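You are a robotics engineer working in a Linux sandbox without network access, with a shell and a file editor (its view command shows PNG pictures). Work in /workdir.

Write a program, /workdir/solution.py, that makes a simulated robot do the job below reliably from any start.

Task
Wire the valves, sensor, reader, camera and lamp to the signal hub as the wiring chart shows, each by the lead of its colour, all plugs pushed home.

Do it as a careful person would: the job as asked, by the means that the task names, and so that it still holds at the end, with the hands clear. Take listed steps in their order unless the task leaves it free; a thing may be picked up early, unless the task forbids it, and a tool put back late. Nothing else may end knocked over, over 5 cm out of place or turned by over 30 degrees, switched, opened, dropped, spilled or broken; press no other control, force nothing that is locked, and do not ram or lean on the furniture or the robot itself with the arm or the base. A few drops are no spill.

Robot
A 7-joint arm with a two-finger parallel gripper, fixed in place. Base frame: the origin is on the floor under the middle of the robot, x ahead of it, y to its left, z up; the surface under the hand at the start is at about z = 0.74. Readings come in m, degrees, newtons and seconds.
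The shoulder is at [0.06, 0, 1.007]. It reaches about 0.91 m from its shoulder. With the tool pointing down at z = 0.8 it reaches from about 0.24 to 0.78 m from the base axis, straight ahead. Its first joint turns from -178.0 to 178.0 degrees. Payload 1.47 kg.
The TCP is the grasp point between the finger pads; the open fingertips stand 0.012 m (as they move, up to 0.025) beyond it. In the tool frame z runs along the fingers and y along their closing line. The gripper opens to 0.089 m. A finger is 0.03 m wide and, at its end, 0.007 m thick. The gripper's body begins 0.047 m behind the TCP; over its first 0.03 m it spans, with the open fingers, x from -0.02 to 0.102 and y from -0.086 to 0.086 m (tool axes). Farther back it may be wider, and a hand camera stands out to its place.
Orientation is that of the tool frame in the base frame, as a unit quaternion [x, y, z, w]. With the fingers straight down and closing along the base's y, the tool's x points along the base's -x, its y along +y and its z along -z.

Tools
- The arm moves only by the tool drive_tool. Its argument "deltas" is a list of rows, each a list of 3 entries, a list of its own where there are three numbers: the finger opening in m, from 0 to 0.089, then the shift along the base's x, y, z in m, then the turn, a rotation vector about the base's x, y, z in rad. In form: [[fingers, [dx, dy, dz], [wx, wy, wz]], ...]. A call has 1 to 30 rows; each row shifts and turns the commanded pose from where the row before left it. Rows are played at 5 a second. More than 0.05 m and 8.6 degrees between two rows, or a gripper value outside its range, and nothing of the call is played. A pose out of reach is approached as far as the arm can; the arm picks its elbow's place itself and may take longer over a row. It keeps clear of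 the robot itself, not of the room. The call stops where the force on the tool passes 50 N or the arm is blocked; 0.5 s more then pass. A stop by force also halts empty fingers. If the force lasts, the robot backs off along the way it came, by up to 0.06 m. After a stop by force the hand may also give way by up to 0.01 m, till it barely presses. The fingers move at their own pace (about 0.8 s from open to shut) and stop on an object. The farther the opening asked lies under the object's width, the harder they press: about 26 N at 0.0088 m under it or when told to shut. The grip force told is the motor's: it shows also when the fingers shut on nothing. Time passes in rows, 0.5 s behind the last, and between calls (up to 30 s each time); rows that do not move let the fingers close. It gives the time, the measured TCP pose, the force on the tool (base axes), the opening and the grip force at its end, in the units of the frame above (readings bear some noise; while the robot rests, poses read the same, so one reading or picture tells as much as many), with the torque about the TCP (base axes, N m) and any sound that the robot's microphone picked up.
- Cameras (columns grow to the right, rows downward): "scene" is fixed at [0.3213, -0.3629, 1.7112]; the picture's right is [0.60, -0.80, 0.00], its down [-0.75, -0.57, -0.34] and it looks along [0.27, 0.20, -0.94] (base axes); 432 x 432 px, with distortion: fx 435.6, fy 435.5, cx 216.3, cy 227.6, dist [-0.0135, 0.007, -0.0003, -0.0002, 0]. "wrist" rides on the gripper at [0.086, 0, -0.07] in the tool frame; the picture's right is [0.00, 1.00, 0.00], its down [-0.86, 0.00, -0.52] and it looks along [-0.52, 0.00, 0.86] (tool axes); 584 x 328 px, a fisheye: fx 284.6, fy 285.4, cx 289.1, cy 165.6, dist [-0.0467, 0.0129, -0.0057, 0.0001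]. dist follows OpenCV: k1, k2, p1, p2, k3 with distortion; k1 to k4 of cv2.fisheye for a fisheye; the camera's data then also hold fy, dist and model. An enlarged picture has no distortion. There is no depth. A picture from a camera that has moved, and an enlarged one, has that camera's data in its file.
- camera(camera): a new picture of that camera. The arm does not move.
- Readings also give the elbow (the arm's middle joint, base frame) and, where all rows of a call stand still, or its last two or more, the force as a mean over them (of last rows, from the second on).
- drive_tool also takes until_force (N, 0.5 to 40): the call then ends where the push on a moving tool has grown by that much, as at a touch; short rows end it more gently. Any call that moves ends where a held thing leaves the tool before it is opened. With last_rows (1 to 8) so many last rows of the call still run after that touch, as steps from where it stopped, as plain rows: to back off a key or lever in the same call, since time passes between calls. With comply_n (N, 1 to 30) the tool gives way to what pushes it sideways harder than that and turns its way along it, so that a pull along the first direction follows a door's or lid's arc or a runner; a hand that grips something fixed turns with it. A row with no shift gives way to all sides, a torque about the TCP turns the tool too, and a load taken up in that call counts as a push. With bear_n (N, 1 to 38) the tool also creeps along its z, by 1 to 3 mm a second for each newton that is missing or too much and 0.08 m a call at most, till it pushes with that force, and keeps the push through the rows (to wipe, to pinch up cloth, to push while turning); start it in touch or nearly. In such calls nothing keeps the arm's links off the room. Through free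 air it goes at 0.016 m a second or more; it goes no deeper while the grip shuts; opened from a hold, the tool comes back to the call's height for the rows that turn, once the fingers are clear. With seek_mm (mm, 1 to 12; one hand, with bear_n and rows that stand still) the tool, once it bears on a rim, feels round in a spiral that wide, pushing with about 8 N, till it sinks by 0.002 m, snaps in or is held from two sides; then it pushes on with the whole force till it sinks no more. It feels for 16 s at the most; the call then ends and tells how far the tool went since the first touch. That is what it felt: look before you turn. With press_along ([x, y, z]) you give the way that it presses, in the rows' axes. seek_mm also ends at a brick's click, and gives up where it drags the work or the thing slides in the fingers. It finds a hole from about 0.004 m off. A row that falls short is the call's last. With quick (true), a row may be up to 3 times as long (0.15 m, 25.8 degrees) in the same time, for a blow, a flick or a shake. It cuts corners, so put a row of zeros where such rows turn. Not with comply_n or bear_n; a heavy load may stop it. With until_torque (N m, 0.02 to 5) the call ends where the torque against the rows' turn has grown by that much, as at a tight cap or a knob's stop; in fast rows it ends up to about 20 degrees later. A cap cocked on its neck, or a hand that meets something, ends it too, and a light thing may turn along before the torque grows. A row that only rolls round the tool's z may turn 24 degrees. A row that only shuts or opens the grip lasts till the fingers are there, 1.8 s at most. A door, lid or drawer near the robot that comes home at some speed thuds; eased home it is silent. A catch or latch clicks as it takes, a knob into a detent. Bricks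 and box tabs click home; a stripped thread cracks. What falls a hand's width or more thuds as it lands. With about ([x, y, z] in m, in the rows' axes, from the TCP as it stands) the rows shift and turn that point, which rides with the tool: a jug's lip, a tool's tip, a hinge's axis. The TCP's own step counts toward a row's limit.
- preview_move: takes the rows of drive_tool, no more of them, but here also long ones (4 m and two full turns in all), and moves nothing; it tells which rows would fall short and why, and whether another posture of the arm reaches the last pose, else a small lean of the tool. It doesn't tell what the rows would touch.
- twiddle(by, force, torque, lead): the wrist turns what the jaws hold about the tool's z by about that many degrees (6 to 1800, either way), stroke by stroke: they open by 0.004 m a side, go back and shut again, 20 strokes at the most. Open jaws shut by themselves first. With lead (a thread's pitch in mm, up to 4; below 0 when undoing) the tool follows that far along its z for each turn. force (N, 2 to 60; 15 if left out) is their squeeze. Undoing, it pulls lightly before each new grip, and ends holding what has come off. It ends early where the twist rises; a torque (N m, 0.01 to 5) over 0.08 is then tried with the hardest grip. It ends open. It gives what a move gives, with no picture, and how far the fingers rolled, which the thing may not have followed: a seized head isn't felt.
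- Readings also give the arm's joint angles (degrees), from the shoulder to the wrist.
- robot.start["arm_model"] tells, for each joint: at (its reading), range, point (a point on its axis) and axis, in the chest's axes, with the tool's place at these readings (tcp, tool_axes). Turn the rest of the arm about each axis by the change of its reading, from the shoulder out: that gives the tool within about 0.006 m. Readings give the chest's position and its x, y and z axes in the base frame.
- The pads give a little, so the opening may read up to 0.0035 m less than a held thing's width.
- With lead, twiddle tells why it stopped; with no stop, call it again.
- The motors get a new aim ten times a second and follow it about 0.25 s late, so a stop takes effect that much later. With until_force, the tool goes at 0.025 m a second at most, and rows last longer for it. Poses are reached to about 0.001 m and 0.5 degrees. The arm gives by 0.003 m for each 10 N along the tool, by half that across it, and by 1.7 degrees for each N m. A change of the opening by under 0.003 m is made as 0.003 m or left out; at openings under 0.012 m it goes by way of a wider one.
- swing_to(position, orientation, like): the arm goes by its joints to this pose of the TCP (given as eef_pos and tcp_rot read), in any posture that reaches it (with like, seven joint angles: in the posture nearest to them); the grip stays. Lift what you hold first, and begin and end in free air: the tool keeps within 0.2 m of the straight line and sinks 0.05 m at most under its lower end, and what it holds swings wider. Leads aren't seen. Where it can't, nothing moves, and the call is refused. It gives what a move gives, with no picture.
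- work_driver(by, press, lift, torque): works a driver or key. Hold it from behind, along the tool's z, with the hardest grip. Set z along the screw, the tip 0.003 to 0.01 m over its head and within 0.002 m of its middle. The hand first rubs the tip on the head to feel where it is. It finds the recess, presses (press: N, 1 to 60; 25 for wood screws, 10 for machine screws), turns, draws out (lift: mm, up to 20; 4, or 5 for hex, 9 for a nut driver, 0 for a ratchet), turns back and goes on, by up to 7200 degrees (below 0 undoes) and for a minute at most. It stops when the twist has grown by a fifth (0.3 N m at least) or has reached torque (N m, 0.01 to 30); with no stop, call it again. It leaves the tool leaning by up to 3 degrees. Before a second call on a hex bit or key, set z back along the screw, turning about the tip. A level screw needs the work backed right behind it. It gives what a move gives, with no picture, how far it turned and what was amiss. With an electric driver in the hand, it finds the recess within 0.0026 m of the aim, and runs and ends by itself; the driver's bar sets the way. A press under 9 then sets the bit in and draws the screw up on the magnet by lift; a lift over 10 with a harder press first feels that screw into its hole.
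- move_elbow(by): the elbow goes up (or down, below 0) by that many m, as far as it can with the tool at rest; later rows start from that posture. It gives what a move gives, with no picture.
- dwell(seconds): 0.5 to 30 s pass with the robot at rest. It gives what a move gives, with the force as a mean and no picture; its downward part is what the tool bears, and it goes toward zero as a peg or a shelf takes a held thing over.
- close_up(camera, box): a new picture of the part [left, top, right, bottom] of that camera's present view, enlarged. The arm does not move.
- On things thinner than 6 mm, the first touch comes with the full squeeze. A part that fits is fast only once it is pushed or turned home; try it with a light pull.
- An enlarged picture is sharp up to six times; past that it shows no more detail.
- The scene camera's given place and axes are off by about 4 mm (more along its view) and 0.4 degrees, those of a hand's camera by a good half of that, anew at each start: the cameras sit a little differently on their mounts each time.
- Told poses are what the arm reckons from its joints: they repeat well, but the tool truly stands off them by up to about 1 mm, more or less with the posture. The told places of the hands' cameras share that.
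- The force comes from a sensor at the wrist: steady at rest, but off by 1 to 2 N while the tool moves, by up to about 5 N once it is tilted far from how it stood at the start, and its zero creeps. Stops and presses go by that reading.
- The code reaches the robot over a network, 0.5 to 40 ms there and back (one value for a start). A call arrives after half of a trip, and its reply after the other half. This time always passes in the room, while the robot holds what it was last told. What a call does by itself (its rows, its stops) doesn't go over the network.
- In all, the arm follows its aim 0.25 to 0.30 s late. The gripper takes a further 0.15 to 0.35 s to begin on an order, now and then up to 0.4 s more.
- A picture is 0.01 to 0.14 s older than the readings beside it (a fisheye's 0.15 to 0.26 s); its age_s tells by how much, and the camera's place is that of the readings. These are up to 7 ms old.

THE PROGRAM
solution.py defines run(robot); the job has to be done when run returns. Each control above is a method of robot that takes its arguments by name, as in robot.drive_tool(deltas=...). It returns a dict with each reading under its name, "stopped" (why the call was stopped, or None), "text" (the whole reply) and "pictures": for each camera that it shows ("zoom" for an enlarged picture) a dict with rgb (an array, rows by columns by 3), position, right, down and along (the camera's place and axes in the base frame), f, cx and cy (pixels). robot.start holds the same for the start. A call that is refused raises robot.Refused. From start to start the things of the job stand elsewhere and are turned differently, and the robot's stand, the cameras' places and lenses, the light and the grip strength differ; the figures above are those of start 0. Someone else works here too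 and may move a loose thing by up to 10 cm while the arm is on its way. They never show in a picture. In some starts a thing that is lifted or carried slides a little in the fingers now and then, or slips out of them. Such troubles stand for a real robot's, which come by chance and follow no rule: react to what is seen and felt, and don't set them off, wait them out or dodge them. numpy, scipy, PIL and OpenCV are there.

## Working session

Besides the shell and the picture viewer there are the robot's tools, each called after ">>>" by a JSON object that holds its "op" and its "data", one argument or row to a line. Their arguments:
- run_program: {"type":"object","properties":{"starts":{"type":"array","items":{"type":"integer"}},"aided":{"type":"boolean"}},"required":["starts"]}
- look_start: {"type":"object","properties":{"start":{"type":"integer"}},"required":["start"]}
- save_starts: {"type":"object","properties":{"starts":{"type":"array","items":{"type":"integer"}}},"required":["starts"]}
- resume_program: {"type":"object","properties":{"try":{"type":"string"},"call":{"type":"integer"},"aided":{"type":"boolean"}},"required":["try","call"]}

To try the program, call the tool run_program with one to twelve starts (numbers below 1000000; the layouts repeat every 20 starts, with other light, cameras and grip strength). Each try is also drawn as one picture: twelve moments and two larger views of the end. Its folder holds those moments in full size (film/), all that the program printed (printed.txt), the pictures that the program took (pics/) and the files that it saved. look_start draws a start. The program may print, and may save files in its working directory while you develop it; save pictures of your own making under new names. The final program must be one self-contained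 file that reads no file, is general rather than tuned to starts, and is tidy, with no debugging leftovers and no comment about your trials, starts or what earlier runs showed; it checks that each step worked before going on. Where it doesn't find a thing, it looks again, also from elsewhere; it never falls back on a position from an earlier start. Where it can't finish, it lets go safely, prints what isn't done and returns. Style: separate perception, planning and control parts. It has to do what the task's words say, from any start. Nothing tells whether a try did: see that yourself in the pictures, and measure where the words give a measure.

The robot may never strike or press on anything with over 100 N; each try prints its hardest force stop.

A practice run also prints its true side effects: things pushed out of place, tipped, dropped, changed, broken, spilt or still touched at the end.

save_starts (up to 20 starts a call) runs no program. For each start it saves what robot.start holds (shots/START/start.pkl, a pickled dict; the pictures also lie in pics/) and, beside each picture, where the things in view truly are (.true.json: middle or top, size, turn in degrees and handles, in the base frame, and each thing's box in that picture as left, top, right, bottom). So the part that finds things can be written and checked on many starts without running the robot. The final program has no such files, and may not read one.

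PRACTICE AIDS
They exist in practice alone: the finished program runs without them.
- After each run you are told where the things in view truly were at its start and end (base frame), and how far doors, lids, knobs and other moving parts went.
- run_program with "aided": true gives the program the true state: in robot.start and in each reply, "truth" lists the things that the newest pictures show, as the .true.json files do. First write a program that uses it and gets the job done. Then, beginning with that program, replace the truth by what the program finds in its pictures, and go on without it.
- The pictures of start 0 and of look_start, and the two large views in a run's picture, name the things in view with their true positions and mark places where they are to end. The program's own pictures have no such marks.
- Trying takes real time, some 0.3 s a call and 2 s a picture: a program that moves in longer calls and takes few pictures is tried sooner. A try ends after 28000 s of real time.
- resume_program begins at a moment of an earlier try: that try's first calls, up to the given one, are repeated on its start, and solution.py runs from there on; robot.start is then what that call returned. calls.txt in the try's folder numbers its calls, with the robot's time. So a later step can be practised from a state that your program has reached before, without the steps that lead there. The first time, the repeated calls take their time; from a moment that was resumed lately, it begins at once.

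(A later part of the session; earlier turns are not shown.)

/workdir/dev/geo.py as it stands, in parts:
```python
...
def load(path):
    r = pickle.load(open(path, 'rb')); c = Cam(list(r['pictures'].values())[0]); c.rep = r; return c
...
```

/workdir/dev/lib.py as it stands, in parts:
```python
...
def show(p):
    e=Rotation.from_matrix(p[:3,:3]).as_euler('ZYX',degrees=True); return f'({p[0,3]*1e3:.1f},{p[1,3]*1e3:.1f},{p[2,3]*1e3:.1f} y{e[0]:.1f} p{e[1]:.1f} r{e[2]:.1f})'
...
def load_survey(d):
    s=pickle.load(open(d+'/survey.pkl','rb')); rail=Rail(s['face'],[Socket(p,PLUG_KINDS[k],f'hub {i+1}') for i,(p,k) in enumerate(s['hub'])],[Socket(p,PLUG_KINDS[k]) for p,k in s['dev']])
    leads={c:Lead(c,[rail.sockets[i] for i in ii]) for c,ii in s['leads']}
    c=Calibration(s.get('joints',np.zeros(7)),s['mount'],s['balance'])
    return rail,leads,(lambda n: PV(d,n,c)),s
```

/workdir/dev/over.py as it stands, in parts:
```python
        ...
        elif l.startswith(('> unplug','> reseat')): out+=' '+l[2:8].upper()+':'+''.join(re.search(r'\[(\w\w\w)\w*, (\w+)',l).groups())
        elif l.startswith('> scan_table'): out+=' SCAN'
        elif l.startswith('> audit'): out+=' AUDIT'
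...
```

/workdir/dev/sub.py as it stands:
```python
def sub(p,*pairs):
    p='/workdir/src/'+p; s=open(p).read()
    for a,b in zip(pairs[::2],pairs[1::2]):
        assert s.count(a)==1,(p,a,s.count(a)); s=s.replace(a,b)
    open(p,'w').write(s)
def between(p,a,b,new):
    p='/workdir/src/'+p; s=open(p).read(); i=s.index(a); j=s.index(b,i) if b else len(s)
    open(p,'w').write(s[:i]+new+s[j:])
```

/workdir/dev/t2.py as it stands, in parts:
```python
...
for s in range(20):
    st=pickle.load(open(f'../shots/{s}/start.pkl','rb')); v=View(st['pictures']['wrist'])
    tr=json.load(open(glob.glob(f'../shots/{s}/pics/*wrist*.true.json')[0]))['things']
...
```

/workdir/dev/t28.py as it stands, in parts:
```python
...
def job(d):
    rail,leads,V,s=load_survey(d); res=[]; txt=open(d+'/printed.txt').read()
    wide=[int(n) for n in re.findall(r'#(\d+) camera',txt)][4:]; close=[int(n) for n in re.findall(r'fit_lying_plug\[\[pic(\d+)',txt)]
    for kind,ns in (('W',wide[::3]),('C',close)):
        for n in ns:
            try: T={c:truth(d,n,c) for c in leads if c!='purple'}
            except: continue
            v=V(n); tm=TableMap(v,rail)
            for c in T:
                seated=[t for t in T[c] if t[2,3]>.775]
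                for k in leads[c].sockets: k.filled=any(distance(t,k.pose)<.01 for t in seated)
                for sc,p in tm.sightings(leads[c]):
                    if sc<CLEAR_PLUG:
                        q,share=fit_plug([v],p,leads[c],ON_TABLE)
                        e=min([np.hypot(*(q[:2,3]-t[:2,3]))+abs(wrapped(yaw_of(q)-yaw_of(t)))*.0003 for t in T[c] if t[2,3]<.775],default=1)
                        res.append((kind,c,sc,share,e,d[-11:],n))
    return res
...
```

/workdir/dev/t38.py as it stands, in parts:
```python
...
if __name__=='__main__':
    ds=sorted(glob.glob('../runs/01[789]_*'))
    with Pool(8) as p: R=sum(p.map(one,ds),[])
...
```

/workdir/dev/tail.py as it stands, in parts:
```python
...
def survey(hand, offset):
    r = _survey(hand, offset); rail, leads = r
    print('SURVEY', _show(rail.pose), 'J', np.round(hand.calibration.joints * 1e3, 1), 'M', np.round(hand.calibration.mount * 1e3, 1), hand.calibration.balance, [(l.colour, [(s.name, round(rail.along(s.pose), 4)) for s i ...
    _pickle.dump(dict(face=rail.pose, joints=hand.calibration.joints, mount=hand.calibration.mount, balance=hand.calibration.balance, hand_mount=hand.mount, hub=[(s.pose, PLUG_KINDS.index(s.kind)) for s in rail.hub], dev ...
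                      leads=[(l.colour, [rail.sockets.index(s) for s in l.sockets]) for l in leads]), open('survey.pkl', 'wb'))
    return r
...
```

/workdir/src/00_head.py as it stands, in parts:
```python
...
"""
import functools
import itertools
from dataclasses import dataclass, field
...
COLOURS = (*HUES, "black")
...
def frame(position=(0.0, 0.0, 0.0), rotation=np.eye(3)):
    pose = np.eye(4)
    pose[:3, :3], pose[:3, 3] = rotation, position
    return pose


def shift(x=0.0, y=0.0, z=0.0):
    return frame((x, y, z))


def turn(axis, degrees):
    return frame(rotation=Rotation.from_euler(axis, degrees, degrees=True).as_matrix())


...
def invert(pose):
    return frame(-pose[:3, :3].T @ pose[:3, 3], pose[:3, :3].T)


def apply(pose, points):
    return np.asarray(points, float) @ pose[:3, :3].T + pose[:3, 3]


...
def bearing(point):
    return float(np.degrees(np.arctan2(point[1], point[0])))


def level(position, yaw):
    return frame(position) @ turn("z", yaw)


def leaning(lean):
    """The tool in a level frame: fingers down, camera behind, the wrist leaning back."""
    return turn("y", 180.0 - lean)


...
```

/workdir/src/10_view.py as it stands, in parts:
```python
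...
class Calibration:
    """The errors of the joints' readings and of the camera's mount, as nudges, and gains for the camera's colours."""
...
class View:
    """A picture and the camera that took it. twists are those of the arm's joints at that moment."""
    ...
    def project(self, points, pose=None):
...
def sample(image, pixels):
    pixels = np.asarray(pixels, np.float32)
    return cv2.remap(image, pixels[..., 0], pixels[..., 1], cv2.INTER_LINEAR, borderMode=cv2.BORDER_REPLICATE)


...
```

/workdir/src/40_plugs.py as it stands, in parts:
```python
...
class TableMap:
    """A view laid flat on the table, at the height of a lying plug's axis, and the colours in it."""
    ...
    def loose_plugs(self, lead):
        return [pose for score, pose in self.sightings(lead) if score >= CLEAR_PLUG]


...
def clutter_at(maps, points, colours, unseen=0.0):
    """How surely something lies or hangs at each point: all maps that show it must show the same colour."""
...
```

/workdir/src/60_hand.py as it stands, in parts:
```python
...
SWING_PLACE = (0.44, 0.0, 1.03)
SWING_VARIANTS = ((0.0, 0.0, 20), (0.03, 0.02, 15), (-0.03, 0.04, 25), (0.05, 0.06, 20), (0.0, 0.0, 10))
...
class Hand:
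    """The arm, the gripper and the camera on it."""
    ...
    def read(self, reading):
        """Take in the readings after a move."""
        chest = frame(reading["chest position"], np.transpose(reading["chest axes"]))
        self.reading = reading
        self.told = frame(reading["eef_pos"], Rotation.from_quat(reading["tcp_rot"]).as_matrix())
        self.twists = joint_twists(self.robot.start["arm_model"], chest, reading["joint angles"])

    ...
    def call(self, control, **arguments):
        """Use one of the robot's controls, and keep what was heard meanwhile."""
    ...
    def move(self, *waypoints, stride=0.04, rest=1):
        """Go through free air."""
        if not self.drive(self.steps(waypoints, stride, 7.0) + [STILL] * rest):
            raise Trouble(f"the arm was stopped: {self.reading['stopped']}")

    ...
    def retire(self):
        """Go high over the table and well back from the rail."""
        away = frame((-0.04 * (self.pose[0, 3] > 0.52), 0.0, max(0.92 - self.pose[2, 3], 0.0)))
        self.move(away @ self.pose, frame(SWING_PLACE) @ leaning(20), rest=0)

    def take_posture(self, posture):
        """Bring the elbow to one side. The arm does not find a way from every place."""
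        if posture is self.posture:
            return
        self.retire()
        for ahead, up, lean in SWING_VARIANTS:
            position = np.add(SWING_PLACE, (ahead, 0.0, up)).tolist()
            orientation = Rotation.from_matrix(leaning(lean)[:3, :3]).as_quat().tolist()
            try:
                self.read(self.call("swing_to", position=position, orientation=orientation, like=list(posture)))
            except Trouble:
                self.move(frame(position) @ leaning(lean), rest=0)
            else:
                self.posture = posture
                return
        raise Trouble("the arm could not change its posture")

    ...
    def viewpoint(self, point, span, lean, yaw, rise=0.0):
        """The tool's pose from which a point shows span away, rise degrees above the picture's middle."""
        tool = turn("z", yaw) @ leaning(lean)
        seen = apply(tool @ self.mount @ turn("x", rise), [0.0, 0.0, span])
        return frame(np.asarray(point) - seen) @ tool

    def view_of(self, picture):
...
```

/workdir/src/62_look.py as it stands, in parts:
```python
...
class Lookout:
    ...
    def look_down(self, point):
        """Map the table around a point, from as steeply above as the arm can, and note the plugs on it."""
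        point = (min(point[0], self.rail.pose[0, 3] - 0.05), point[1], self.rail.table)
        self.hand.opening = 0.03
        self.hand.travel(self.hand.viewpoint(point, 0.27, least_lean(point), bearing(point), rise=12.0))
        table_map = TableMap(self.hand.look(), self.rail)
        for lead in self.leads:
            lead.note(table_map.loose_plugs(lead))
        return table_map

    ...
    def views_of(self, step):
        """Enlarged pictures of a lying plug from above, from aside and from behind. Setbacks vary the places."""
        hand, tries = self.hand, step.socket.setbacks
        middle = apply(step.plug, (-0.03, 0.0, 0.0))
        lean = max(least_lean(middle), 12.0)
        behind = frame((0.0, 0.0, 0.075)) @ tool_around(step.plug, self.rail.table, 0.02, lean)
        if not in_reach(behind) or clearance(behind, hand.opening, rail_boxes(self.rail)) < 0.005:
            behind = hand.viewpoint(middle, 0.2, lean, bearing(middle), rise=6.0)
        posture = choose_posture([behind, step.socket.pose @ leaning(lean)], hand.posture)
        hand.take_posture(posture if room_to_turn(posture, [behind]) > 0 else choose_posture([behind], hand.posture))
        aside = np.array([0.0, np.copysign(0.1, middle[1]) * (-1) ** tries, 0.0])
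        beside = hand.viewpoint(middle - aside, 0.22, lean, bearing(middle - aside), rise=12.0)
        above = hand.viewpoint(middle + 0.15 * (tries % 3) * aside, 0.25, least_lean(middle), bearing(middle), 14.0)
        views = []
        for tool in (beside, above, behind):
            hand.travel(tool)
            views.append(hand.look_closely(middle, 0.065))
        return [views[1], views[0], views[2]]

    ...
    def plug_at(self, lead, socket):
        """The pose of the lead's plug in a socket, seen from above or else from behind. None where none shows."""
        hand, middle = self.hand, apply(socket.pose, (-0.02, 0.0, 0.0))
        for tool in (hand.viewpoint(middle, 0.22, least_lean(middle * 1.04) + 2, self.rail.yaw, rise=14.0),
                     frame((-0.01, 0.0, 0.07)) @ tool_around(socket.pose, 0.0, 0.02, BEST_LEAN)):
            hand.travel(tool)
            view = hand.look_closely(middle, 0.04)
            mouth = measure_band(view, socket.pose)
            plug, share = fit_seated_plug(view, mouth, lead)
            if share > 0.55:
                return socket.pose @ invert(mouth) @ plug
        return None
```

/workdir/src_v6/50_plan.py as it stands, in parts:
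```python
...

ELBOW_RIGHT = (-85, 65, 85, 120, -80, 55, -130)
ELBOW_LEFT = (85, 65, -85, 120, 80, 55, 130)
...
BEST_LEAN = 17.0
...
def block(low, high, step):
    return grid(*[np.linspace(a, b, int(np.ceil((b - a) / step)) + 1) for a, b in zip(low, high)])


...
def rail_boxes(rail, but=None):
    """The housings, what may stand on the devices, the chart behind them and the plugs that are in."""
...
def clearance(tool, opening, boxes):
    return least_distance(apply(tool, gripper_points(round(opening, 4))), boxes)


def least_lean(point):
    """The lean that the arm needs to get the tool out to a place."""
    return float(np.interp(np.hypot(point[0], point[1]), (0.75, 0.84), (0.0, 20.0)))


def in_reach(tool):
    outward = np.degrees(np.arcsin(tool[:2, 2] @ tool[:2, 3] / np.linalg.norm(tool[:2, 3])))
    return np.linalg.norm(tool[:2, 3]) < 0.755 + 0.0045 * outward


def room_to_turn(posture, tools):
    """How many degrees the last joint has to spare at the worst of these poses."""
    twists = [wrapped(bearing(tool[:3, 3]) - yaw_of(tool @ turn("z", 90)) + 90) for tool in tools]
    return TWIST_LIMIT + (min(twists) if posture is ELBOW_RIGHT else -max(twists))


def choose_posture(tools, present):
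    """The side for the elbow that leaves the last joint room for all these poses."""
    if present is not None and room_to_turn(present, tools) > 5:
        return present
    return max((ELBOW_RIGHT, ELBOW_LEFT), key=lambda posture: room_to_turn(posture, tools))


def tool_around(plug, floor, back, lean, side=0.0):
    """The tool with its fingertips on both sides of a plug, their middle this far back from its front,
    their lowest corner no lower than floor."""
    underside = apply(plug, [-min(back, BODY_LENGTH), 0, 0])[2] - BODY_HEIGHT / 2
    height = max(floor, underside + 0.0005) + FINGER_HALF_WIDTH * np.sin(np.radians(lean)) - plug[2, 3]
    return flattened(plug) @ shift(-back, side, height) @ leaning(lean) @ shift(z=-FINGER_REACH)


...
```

```bash
cd /workdir/dev && python - <<'EOF'
from sub import *
between('50_plan.py','def least_lean(','def room_to_turn(','''def in_reach(tool, spare=0.0):
    """Whether the wrist gets to its place for a pose with the elbow still bent."""
    x, y, z = apply(invert(tool @ shift(z=-WRIST_BEHIND)), SHOULDER)
    return np.hypot(np.hypot(x, y) - WRIST_ASIDE, z) + spare < LONGEST_STRETCH


def steepest(pose_for, least_lean):
    """The pose with the least lean that is well in reach."""
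    poses = [pose_for(lean) for lean in np.arange(least_lean, 50.0, 1.0)]
    return next((pose for pose in poses if in_reach(pose, 0.016)), poses[-1])


''')
sub('50_plan.py','ELBOW_RIGHT = (-85','''SHOULDER = (0.06, 0.0, 1.007)
WRIST_BEHIND = 0.247
WRIST_ASIDE = 0.076
LONGEST_STRETCH = 0.632
ELBOW_RIGHT = (-85''')
sub('60_hand.py','''        """The tool's pose from which a point shows span away, rise degrees above the picture's middle."""
        tool = turn("z", yaw) @ leaning(lean)
        seen = apply(tool @ self.mount @ turn("x", rise), [0.0, 0.0, span])
        return frame(np.asarray(point) - seen) @ tool
''','''        """The tool's pose from which a point shows span away, rise degrees above the picture's middle.
        It leans more than asked where the arm needs that."""
        sight = self.mount @ turn("x", rise) @ shift(z=span)
        return steepest(lambda lean: level(point, yaw) @ leaning(lean) @ frame(-sight[:3, 3]), lean)
''','''        self.retire()
        for ahead, up, lean in SWING_VARIANTS:
            position = np.add(SWING_PLACE, (ahead, 0.0, up)).tolist()
            orientation = Rotation.from_matrix(leaning(lean)[:3, :3]).as_quat().tolist()
            try:
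                self.read(self.call("swing_to", position=position, orientation=orientation, like=list(posture)))
            except Trouble:
                self.move(frame(position) @ leaning(lean), rest=0)
            else:
                self.posture = posture
                return
''','''        with contextlib.suppress(OutOfReach):
            self.retire()
        for ahead, up, lean in SWING_VARIANTS:
            position = np.add(SWING_PLACE, (ahead, 0.0, up)).tolist()
            orientation = Rotation.from_matrix(leaning(lean)[:3, :3]).as_quat().tolist()
            try:
                self.read(self.call("swing_to", position=position, orientation=orientation, like=list(posture)))
            except Trouble:
                with contextlib.suppress(OutOfReach):
                    self.move(frame(position) @ leaning(lean), rest=0)
            else:
                self.posture = posture
                return
''')
sub('00_head.py','import functools\n','import contextlib\nimport functools\n')
sub('62_look.py','self.hand.viewpoint(point, 0.27, least_lean(point), bearing(point), rise=12.0)','self.hand.viewpoint(point, 0.27, 0.0, bearing(point), rise=12.0)',
'''        lean = max(least_lean(middle), 12.0)
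        behind = frame((0.0, 0.0, 0.075)) @ tool_around(step.plug, self.rail.table, 0.02, lean)
        if not in_reach(behind) or clearance(behind, hand.opening, rail_boxes(self.rail)) < 0.005:
            behind = hand.viewpoint(middle, 0.2, lean, bearing(middle), rise=6.0)
        posture = choose_posture([behind, step.socket.pose @ leaning(lean)], hand.posture)
''','''        behind = steepest(lambda lean: shift(z=0.075) @ tool_around(step.plug, self.rail.table, 0.02, lean), 12.0)
        if not in_reach(behind) or clearance(behind, hand.opening, rail_boxes(self.rail)) < 0.005:
            behind = hand.viewpoint(middle, 0.2, 12.0, bearing(middle), rise=6.0)
        posture = choose_posture([behind, step.socket.pose @ leaning(BEST_LEAN)], hand.posture)
''','beside = hand.viewpoint(middle - aside, 0.22, lean, bearing','beside = hand.viewpoint(middle - aside, 0.22, 12.0, bearing',
'0.25, least_lean(middle), bearing(middle), 14.0)','0.25, 0.0, bearing(middle), rise=14.0)',
'hand.viewpoint(middle, 0.22, least_lean(middle * 1.04) + 2, self.rail.yaw, rise=14.0)','hand.viewpoint(middle, 0.22, 2.0, self.rail.yaw, rise=14.0)')
EOF
grep -n "least_lean" ../src/*.py *.py | cut -c1-150; cat > t44.py <<'EOF'
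from lib import *
class R:
    start=pickle.load(open('../shots/0/start.pkl','rb'))
h=Hand(R)
print(show(h.pose),show(h.mount))
for p in [(.66,0),(.66,.2),(.66,.35),(.66,-.4),(.62,-.5),(.69,.35),(.69,.25),(.69,-.45),(.69,.1)]:
    P=(*p,.7475)
    print(p,[show(h.viewpoint(P,s,l,y,r)@invert(leaning(0))) for s,l,y,r in ((.27,0,bearing(P),12),(.25,0,bearing(P),14))],show(h.viewpoint((*p,.78),.22,2,0,14)@invert(leaning(0))))
EOF
python t44.py; python over.py 019_start113 | head -70 | cut -c1-250
```

```text
../src/50_plan.py:97:def steepest(pose_for, least_lean):
../src/50_plan.py:99:    poses = [pose_for(lean) for lean in np.arange(least_lean, 50.0, 1.0)]
(479.8,-24.4,1011.4 y-179.9 p0.0 r180.0) (86.1,0.6,-70.0 y90.0 p-0.0 r-31.2)
(0.66, 0) ['(657.5,-0.4,932.5 y0.0 p0.0 r0.0)', '(672.3,-0.4,916.4 y0.0 p0.0 r0.0)'] (676.3,-0.4,920.9 y0.0 p-2.0 r0.0)
(0.66, 0.2) ['(657.7,198.9,932.5 y16.9 p0.0 r0.0)', '(671.9,203.2,916.4 y16.9 p0.0 r0.0)'] (676.3,199.6,920.9 y0.0 p-2.0 r0.0)
(0.66, 0.35) ['(646.6,342.4,931.9 y27.9 p-4.0 r-0.0)', '(658.1,348.5,916.8 y27.9 p-5.0 r-0.0)'] (663.9,349.6,921.7 y0.0 p-7.0 r0.0)
(0.66, -0.4) ['(638.4,-387.4,930.9 y-31.2 p-7.0 r0.0)', '(647.6,-393.0,916.2 y-31.2 p-9.0 r0.0)'] (651.6,-400.4,921.5 y0.0 p-12.0 r0.0)
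(0.62, -0.5) ['(590.3,-476.6,928.7 y-38.9 p-11.0 r0.0)', '(599.5,-484.0,914.8 y-38.9 p-13.0 r-0.0)'] (594.4,-500.4,919.5 y0.0 p-19.0 r0.0)
(0.69, 0.35) ['(667.9,338.3,930.9 y26.9 p-7.0 r0.0)', '(677.5,343.2,916.2 y26.9 p-9.0 r-0.0)'] (681.6,349.6,921.5 y0.0 p-12.0 r0.0)
(0.69, 0.25) ['(684.7,247.7,932.5 y19.9 p-1.0 r0.0)', '(693.4,250.8,916.8 y19.9 p-3.0 r0.0)'] (698.9,249.6,921.5 y0.0 p-5.0 r0.0)
(0.69, -0.45) ['(650.2,-424.6,926.4 y-33.1 p-14.0 r0.0)', '(660.7,-431.4,913.2 y-33.1 p-16.0 r-0.0)'] (657.1,-450.4,917.9 y0.0 p-22.0 r0.0)
(0.69, 0.1) ['(687.6,99.2,932.5 y8.2 p0.0 r0.0)', '(702.3,101.3,916.4 y8.2 p0.0 r0.0)'] (706.3,99.6,920.9 y0.0 p-2.0 r0.0)
===== 019_start113
 ~ ~ ~ SCAN AUDIT
#30 126s bluD* [648,259 y31] t0.10 TOW(604,395 y48)
#46 196s bluH1* [688,209 y17] hang-yellow1.0 hang-black0.2 t0.10 TOW(649,346 y35) back
#67 278s yelD [668,92 y-15] g0.34 t0.10 IN ~ <snap> 0.0/9
#96 378s bluD* [609,382 y44] t0.10 TOW(604,407 y46)
#112 426s yelH3 [654,39 y-32] g0.17 t0.10 IN <snap> 0.1/9
#138 514s purH6 [621,-137 y-6] g0.37 t0.10 IN <snap> -0.1/10
#165 605s purD [617,-193 y-22] g0.39 t0.10 IN <snap> -0.1/10
#192 696s blaD [608,-64 y-14] g0.34 t0.10 IN <snap> -0.4/10
#219 793s blaH4 ~ [623,-5 y33] g0.17 t0.10 IN <snap> -0.9/9
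#248 895s greH5 [638,-266 y-14] g0.17 t0.10 IN <snap> -0.3/9
#275 980s greD ~ [620,-316 y-54] g0.34 t0.10 IN <snap> ~ -0.5/10
#306 1136s redH2 [593,281 y31] hang-red1.0 hang-blue1.0 g- t2.03 TOW(604,255 y27) back
#323 1214s redH2 [605,257 y26] hang-blue1.0 g1.92 t0.24 TOW(604,232 y23)
#341 1279s bluH1* [627,336 y55] t0.10 TOW(619,361 y58)
#357 1339s redH2 [597,262 y30] hang-blue1.0 g1.34 t0.23 IN <snap> -0.2/9
#386 1480s redD* [556,262 y69] hang-blue1.0 t1.69 !there is no room to move red plug aside.
#394 1505s redD* [556,261 y69] hang-blue1.0 t1.85 !there is no room to move red plug aside.
#402 1529s redD* [556,261 y69] hang-blue1.0 t1.85 !there is no room to move red plug aside.
#410 1557s bluH1 [578,275 y86] hang-red1.0 g- t0.39 UNPLUG:redH2(649,110 y7) <pop>
#427 1636s redH2* [652,110 y8] t0.10 TOW(664,71 y2)
#443 1687s bluH1 [577,273 y85] hang-red1.0 hang-blue0.3 g- t0.31 TOW(604,278 y82) back
#460 1772s bluH1 [602,278 y79] g0.18 t0.10 IN <snap> -0.1/9
#488 1903s bluD [537,276 y85] hang-red1.0 hang-black0.1 g- t- !blue plug cannot be taken as it lies.
#496 1927s bluD [537,276 y85] hang-red1.0 g- t- !blue plug cannot be taken as it lies.
#504 1952s bluD [537,276 y85] hang-red1.0 g- t- !blue plug cannot be taken as it lies.
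#512 1980s redH2 [662,83 y7] hang-blue1.0 g0.20 t0.12 IN <snap> -0.2/9 AUDIT -0.6/10 0.0/10 -0.8/9 -0.1/10 -0.1/9 -1.0/9 0.1/10 -0.2/10 0.0/10 0.0/9 1.4/0 ~ 0.0/0 1.7/0 0.0/0
#569 2160s redD ~ [560,255 y58] hang-blue1.0 g- t1.86 UNPLUG:bluH1(649,105 y-0) <pop>
#588 2254s bluH1 !blue plug is not where it seemed to be. !blue plug cannot be taken as it lies. SCAN AUDIT
#600 2289s bluH1 !blue plug is not where it seemed to be. !blue plug cannot be taken as it lies. SCAN AUDIT
#612 2319s bluH1 !blue plug is not where it seemed to be. !blue plug cannot be taken as it lies. SCAN AUDIT
#624 2354s bluH1 [656,99,754 y-14] g0.13 t0.10 IN ~ !fingers did not shut on blue plug alone.
#640 2414s bluD ~ [539,264 y86] hang-red1.0 g- t- UNPLUG:redH2(589,-4 y-12) <pop>
#659 2510s bluD [544,262 y75] hang-red1.0 g- t- !blue plug cannot be taken as it lies.
#667 2536s bluH1 ~ [637,90,748 y-16] g0.20 t0.12 IN !fingers did not shut on blue plug alone.
#683 2590s bluD ~ [544,262 y75] hang-red1.0 g- t- !blue plug cannot be taken as it lies.
#693 2627s bluH1 ~ !blue plug is not where it seemed to be. !blue plug cannot be taken as it lies. SCAN AUDIT
#707 2672s bluD ~ [544,262 y75] hang-red1.0 g- t- !blue plug cannot be taken as it lies.
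#717 2714s redH2 ~ [589,-7 y-27] g0.17 t0.10 IN <snap> 0.0/10
#746 2857s redD ~ [562,240 y52] hang-blue1.0 g- t1.63 TOW(634,255 y46) !fingers did not shut on red plug alone.
#762 2922s redD [556,248 y60] hang-blue1.0 g- t2.13 TOW(619,263 y54) back
#779 3003s redD [624,269 y54] g0.34 t0.10 IN <snap> ~ -0.4/10 AUDIT ~ -0.5/10 0.0/10 -0.8/9 0.0/10 -0.1/9 -1.0/9 0.0/9 -0.2/10 -2.8/0 0.0/0 0.2/9 1.4/0 ~ 0.0/0 -0.2/9
#840 3259s bluD ~ [581,268 y69] hang-red1.0 g1.84 t1.60 UNPLUG:redD(604,302 y-0) ~ <pop>
Traceback (most recent call last):
SystemError: time limit
END 3371 s real
```

```bash
cd /workdir/dev && cat wide.py; grep -E "^    #[0-9]+ camera" ../runs/019_start113/printed.txt | awk '{print $1}' | head -30 | tr '\n' ' '; grep -m3 PLAN ../runs/019_start113/printed.txt
```

```text
import sys,cv2,numpy as np
# wide.py cols run:n,n ...   wide wrist pictures, turned the right way up
C=int(sys.argv[1]); ims=[]
for a in sys.argv[2:]:
    r,ns=a.split(':')
    for n in ns.split(','):
        im=cv2.imread(f'/workdir/runs/{r}/p{int(n):04d}.png'); im=np.clip(255*(im/255.)**.75,0,255).astype(np.uint8)
        im=np.ascontiguousarray(im[:230,60:-60][::-1,::-1])
        cv2.putText(im,f'{r[-7:]} {n}',(3,14),0,.45,(255,0,255),1); ims.append(im)
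while len(ims)%C: ims.append(ims[0]*0)
cv2.imwrite('/workdir/dev/a.png',np.vstack([np.hstack(ims[i:i+C]) for i in range(0,len(ims),C)]))
#4 #26 #28 #30 #46 #63 #65 #67 #96 #112 #138 #165 #192 #219 #248 #275 #306 #323 #339 #341 #357 #386 #394 #402 #410 #427 #443 #460 #488 #496   PLAN yel red blu pur bla gre  | greD(626,-315,-12)@-318+0 greH5(637,-268,-18)@-269-3 purD(615,-189,-6)@-193+0 purH6(621,-137,-6)@-141+0 blaD(608,-62,-12)@-65+1 blaH4(621,-12,-12)@-15-2 yelH3(654,41,-18)@40+0 yelD(669,94,-12)@91+0 redH2(588,131,-0)@125+87 redD(587,184,-0)@178+78 bluH1(676,213,30)@199+132 bluD(650,258,30)@244+131 c6.37 TOW blue@(650.4,257.9,747.1 y30.0 p0.0 r0.0)->D cpu0.1
  PLAN yel red blu pur bla gre  | greD(626,-315,-12)@-318+0 greH5(637,-268,-18)@-269-3 purD(615,-189,-6)@-193+0 purH6(621,-137,-6)@-141+0 blaD(608,-62,-12)@-65+1 blaH4(621,-12,-12)@-15-2 yelH3(653,42,-18)@41+0 yelD(667,92,-18)@91+0 redH2(588,131,-0)@125+87 redD(587,184,-0)@178+78 bluH1(675,213,30)@199+132 bluD(649,258,30)@244+131 c6.39 TOW blue@(649.4,258.1,747.1 y30.0 p0.0 r0.0)->D cpu0.1
  PLAN yel red blu pur bla gre  | greD(626,-315,-12)@-318+0 greH5(637,-268,-18)@-269-3 purD(615,-189,-6)@-193+0 purH6(621,-137,-6)@-141+0 blaD(608,-62,-12)@-65+1 blaH4(621,-12,-12)@-15-2 yelH3(653,42,-18)@41+0 yelD(667,92,-18)@91+0 redH2(588,131,-0)@125+87 redD(587,184,-0)@178+78 bluH1(676,214,30)@200+131 bluD(604,396,49)@378+0 c4.79 TOW blue@(676.3,213.5,747.1 y30.0 p0.0 r0.0)->H1 cpu0.1
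```

```bash
cd /workdir/dev && python wide.py 3 019_start113:26,28,30,46,63,65,67,96,112
```

```text
(no output)
```

View /workdir/dev/a.png

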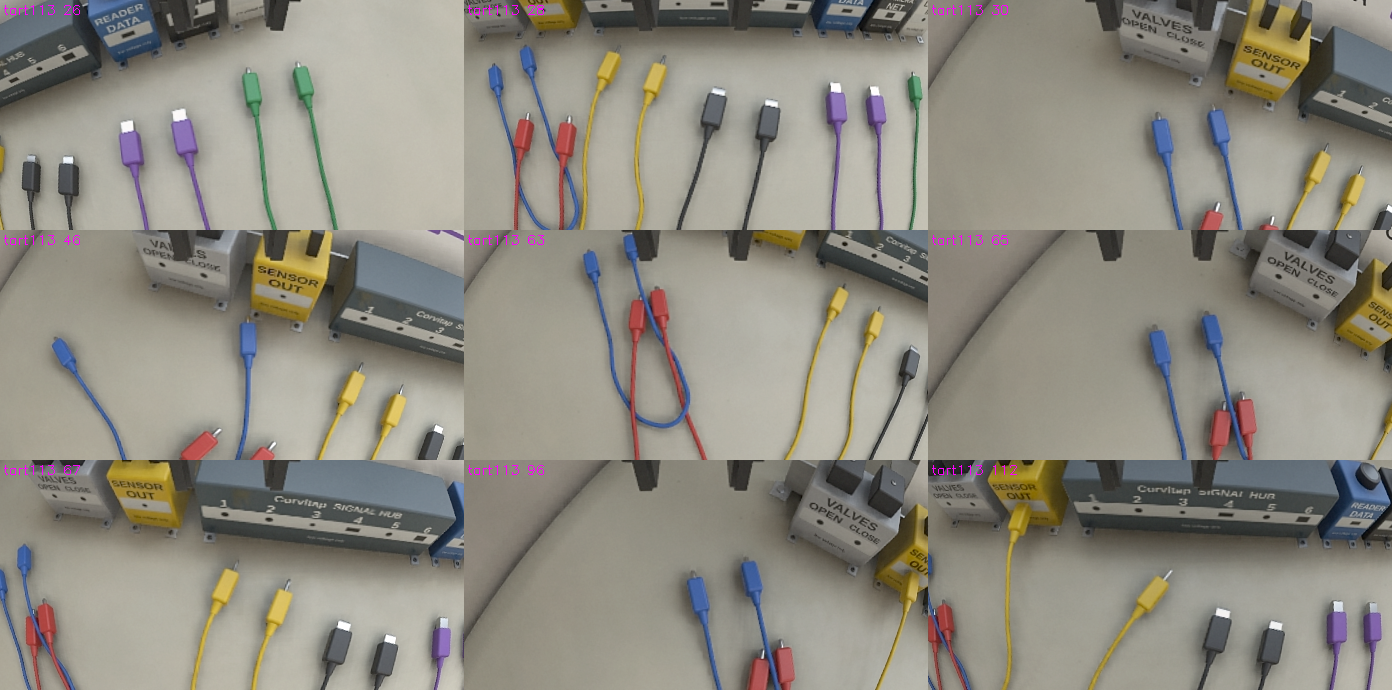

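```bash
cd /workdir/dev && ls ../runs/*start2 ../runs/*start3 -d; cat > t45.py <<'EOF'
from lib import *
ims=[]
for s in (2,3,12,13,15):
    st=pickle.load(open(f'../shots/{s}/start.pkl','rb'))
    v=View(st['pictures']['wrist'],np.zeros((6,7)),Calibration())
    y,x=np.meshgrid(np.arange(.40,-.05,-.001),np.arange(.74,.36,-.001))
    im=sample(v.rgb,v.project(np.stack([x,y,0*x+.745],-1)))
    im=np.clip(255*(im/255.)**.75,0,255).astype(np.uint8).copy(); cv2.putText(im,str(s),(3,14),0,.5,(255,0,255),1); ims.append(im)
rail,leads,V,s=load_survey('../runs/019_start113'); v=V(28)
im=sample(v.rgb,v.project(np.stack([x,y,0*x+.745],-1))); ims.append(np.clip(255*(im/255.)**.75,0,255).astype(np.uint8))
cv2.imwrite('a.png',np.vstack([np.hstack(ims[:3]),np.hstack(ims[3:])])[...,::-1])
EOF
python t45.py
```

```text
../runs/010_start2
../runs/011_start2
../runs/013_start2
../runs/013_start3
```

View /workdir/dev/a.png

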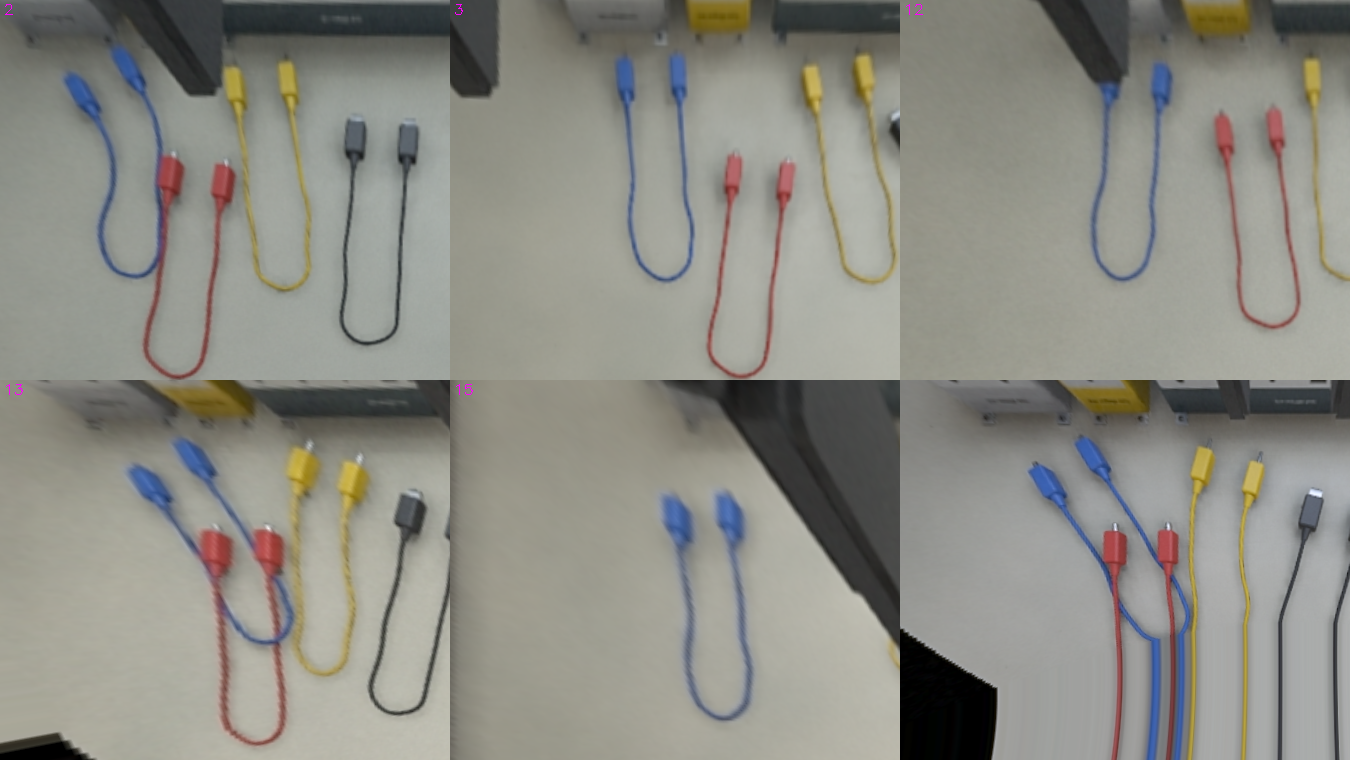

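```bash
cd /workdir/dev && for s in 102 105 108 111 112 115 116; do python over.py 019_start$s | grep -E "=====|red|blu|yel" | cut -c1-170; done
```

```text
===== 019_start102
#53 200s bluD* ~ [660,315,752 y29] t0.10 TOW(634,443 y44)
#71 261s bluH1* [686,267,753 y16] hang-yellow0.4 t0.10 TOW(649,394 y33)
#87 320s redD* [583,219,748 y-8] t0.10 TOW(619,314 y4)
#103 375s redH2* [576,164,748 y-19] t0.10 TOW(619,265 y-5)
#334 1212s yelD [670,159,748 y6] g0.34 t0.10 IN <snap> -2.4/9
#364 1316s yelH3 [675,103,748 y-13] g0.17 t0.10 IN <snap> -3.2/5 0.4/10
#396 1428s redD [619,311,748 y3] g0.34 t0.10 IN <snap> -0.2/9
#422 1522s redH2 [639,240,748 y-32] hang-yellow0.3 g0.17 t0.10 IN <snap> -3.5/5 0.6/10
#454 1653s bluH1 [651,393,752 y36] g0.13 t0.10 IN <snap> -3.5/4 0.4/10
#483 1778s bluD ~ [618,417,748 y77] g0.34 t0.10 IN <snap> ~ -3.9/9 AUDIT -0.3/9 0.0/9 -1.1/8 -0.4/9 -1.8/9 -0.7/5 -0.2/9 -0.7/4 0.4/10 -2.0/9 -2.2/9 -2.2/9 -2.6/9 -2.9/9
===== 019_start105
#31 146s blaH4* [664,-72 y13] hang-blue0.2 t0.10 TOW(634,-58 y16)
#95 341s bluD* [670,266 y7] t0.10 TOW(649,336 y17)
#111 391s bluH1* [677,215 y7] t0.10 TOW(649,292 y18)
#127 453s redD* ~ [652,119 y-18] t0.10 TOW(649,212 y-6)
#145 523s redH2* [636,69 y-18] t0.10 TOW(649,168 y-5)
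#328 1185s yelD [667,28 y-4] g0.34 t0.10 IN <snap> 0.0/8
#358 1287s yelH3 ~ [663,-26 y-24] g0.17 t0.10 IN <snap> 0.2/8
#391 1401s redD [650,215 y4] g0.34 t0.10 IN <snap> -0.2/8
#417 1489s redH2 [664,160 y-18] g0.17 t0.10 IN <snap> 0.1/10
#443 1595s bluH1 [651,293 y20] g0.17 t0.10 IN <snap> 0.1/10
#469 1703s bluD ~ [621,291 y56] g0.34 t0.10 IN <snap> -0.2/9 AUDIT -0.6/10 0.3/10 -0.2/10 -0.2/9 0.0/9 -0.2/9 -0.2/9 -0.2/9 0.1/10 -0.3/9 -0.2/10 -0.2/9
===== 019_start108
#81 307s bluD* [614,239,746 y17] t0.10 TOW(618,340 y29)
#97 365s bluH1* [635,192,746 y24] t0.10 TOW(648,296 y35)
#113 423s redD* ~ [611,98,746 y-38] hang-red0.8 t0.23 TOW(648,206 y-22)
#131 510s redH2* [600,75,746 y-27] t0.10 TOW(633,167 y-14)
#147 575s yelD [614,43,746 y13] g0.34 t0.10 IN <snap> -0.5/9
#174 679s yelH3 [629,-15,746 y-31] g0.17 t0.10 IN <snap> -0.3/9
#367 1384s redD ~ [650,209,746 y-13] g0.34 t0.10 IN <snap> -0.3/8
#396 1491s redH2 [662,157,746 y-8] g0.17 t0.10 IN <snap> 0.0/9
#422 1608s bluH1 ~ [645,296,746 y54] hang-red1.0 g0.23 t0.11 IN <snap> -0.1/8
#451 1750s bluD [601,323,746 y67] g0.34 t0.10 IN <snap> -0.3/9 AUDIT -0.5/8 0.4/8 -0.9/9 0.3/10 0.0/8 -0.9/9 -0.1/8 0.0/8 -0.2/8 -0.5/8 -0.4/9 -0.2/8
===== 019_start111
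#62 254s bluD* [590,307 y35] t0.10 TOW(546,396 y48)
#78 307s bluH1* [628,275 y33] t0.10 TOW(591,352 y44)
#94 363s redD* ~ [677,173 y-11] t0.10 TOW(651,262 y0)
#112 437s redH2* [674,120 y-17] t0.10 TOW(651,218 y-4)
#318 1158s yelD [631,84 y2] g0.34 t0.10 IN <snap> 0.3/8
#348 1267s yelH3 ~ [636,28 y-31] g0.18 t0.10 IN <snap> 0.2/9
#383 1388s redD [653,265 y13] g0.34 t0.10 IN <snap> -0.1/9
#418 1505s bluH1* ~ [598,381 y55] t0.10 TOW(606,364 y52)
#436 1574s redH2 [711,216 y1] hang-red0.4 hang-yellow1.0 hang-black0.2 g2.05 t0.26 UNPLUG:yelD(651,148 y-5) <pop>
#453 1639s yelD [655,162 y29] g0.34 t0.10 IN <snap> 0.2/9
#483 1740s redH2 [711,216 y1] hang-red0.2 hang-yellow1.0 hang-black0.4 g2.37 t0.27 TOW(666,216 y1) back
#500 1804s redH2 ~ [690,201 y-12] hang-yellow1.0 hang-black0.7 g0.74 t0.32 IN back <snap> -0.1/10
#534 1954s bluH1 ~ [592,341 y72] g0.17 t0.10 IN <snap> 0.1/9
#569 2112s bluD [532,313 y80] g0.34 t0.10 IN seek <snap> -0.1/10 AUDIT -0.4/10 0.5/10 0.2/10 0.3/10 0.1/9 0.1/10 0.5/9 0.2/8 0.2/9 0.7/9 0.0/10 ~ 0.0/9
===== 019_start112
#63 258s bluD* ~ [675,191,746 y-6] t0.10 TOW(649,285 y6)
#81 323s bluH1* [670,140,746 y-6] t0.10 TOW(649,241 y7)
#97 378s redD* [616,79,749 y7] t0.10 TOW(619,166 y18)
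#113 438s redH2* [625,27,746 y1] t0.10 TOW(634,122 y13)
#314 1133s yelD [673,-8,746 y3] g0.34 t0.10 IN <snap> 0.0/9
#341 1228s yelH3 [677,-63,746 y-17] g0.17 t0.10 IN <snap> 0.2/9
#368 1317s redD [621,167,746 y18] g0.34 t0.10 IN <snap> -0.2/10
#395 1417s redH2 ~ [655,103,746 y-24] g0.17 t0.10 IN <snap> -0.2/10
#423 1531s bluH1 [650,243,746 y12] g0.17 t0.10 IN <snap> 0.0/9
#450 1641s bluD ~ [622,242,746 y57] g0.34 t0.10 IN <snap> -0.1/10 AUDIT -0.6/10 0.2/10 -0.4/10 0.4/10 0.1/9 -0.1/10 0.3/9 0.0/9 0.1/9 0.0/9 -0.3/10 -0.2/10
===== 019_start115
#65 247s bluD* [615,173 y3] t0.10 TOW(620,234 y10)
#81 298s bluH1* [618,121 y2] t0.10 TOW(635,190 y11)
#97 349s redD* [651,44 y28] t0.10 TOW(635,120 y38)
#113 403s redH2* [675,-0 y34] t0.10 TOW(650,81 y44)
#303 1094s yelD [666,-59 y-10] g0.34 t0.10 IN <snap> 0.0/9
#334 1207s yelH3 [664,-122 y-25] g0.17 t0.10 IN <snap> 0.2/9
#364 1313s redD [634,117 y39] g0.34 t0.10 IN <snap> -0.3/9
#396 1435s redH2 [695,5 y1] hang-yellow1.0 hang-black0.6 g0.62 t0.29 IN back <snap> -0.1/8
#424 1546s bluH1 [635,188 y11] g0.17 t0.10 IN <snap> -0.1/10
#451 1660s bluD [599,189 y61] g0.37 t0.11 IN <snap> -0.1/10 AUDIT -0.6/10 0.3/10 -0.4/10 0.1/10 -0.1/9 -0.3/10 0.3/9 -0.2/9 0.1/8 0.1/9 -0.2/10 -0.1/9
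===== 019_start116
#32 149s bluD* ~ [570,120 y-20] t0.10 TOW(635,229 y-4)
#50 215s bluH1* [552,70 y-21] t0.20 TOW(620,185 y-4)
#66 284s redD* [653,22 y-23] t0.10 TOW(650,111 y-11)
#82 342s redH2* [630,-24 y-25] t0.10 TOW(650,67 y-12)
#295 1108s yelD [678,-72 y-1] g0.34 t0.10 IN <snap> 0.0/8
#323 1205s yelH3 [677,-128 y-21] g0.17 t0.10 IN <snap> 0.2/9
#349 1294s redD [651,114 y-3] g0.34 t0.10 IN <snap> -0.2/9
#377 1384s redH2 ~ [666,55 y-26] g0.17 t0.10 IN <snap> -0.1/9
#406 1498s bluH1 [621,185 y-5] g0.17 t0.10 IN <snap> 0.0/9
#434 1615s bluD ~ [599,182 y60] g0.34 t0.10 IN <snap> -0.6/9 AUDIT -0.6/10 0.3/10 -0.3/10 0.9/9 0.0/8 -0.2/9 0.3/9 -0.3/8 0.0/8 -0.5/8 -0.6/9 -0.2/8
```

```bash
cd /workdir/dev && cat > t46.py <<'EOF'
from lib import *
def beneath(m,plug,colour):
    sides=[apply(plug,block((-0.075,0.006,-0.0055),(-0.01,0.016,-0.0055),0.002)*[1,s,1]) for s in (-1,1)]
    return {c:round(float(min(clutter_at([m],side,[c]).sum() for side in sides)),1) for c in COLOURS if c!=colour}
for d in sorted(glob.glob('../runs/01[789]_*')):
    if not glob.glob(d+'/survey.pkl'): continue
    rail,leads,V,s=load_survey(d); txt=open(d+'/printed.txt').read()
    i=txt.index('> scan_table'); j=txt.index('STATE',i)
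    ns=[int(x) for x in re.findall(r'#(\d+) camera',txt[i:j])]
    out=[]
    for n in ns:
        m=TableMap(V(n),rail)
        for l in leads.values():
            for p in m.loose_plugs(l):
                b={c:v for c,v in beneath(m,p,l.colour).items() if v>.5}
                if b: out.append(f'{n}:{l.colour}{b}')
    print(d[8:],int(d.split('start')[1])%20,ns,*out,flush=True)
EOF
python t46.py
```

```text
017_start24 4 [27, 30]
017_start27 7 [27, 29]
017_start30 10 [26, 29]
017_start31 11 [26, 28]
017_start32 12 [27, 29]
017_start35 15 [27, 30]
017_start36 16 [27, 29]
017_start37 17 [27, 29]
017_start38 18 [27, 29]
017_start40 0 [27, 29]
017_start42 2 [26, 28]
017_start59 19 [26, 28]
018_start20 0 [27, 29]
018_start21 1 [27, 30]
018_start22 2 [27, 29]
018_start23 3 [27, 29]
018_start25 5 [26, 29]
018_start26 6 [26, 29]
018_start28 8 [27, 29]
018_start29 9 [27, 30]
018_start33 13 [26, 28] 28:red{'blue': 3.3}
018_start34 14 [26, 28]
018_start39 19 [26, 28]
018_start52 12 [27, 29]
019_start102 2 [49, 51]
019_start105 5 [26, 29]
019_start107 7 [27, 29]
019_start108 8 [27, 29]
019_start111 11 [26, 28]
019_start112 12 [27, 29]
019_start113 13 [26, 28] 28:red{'blue': 8.0}
019_start115 15 [27, 30]
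019_start116 16 [27, 29]
```

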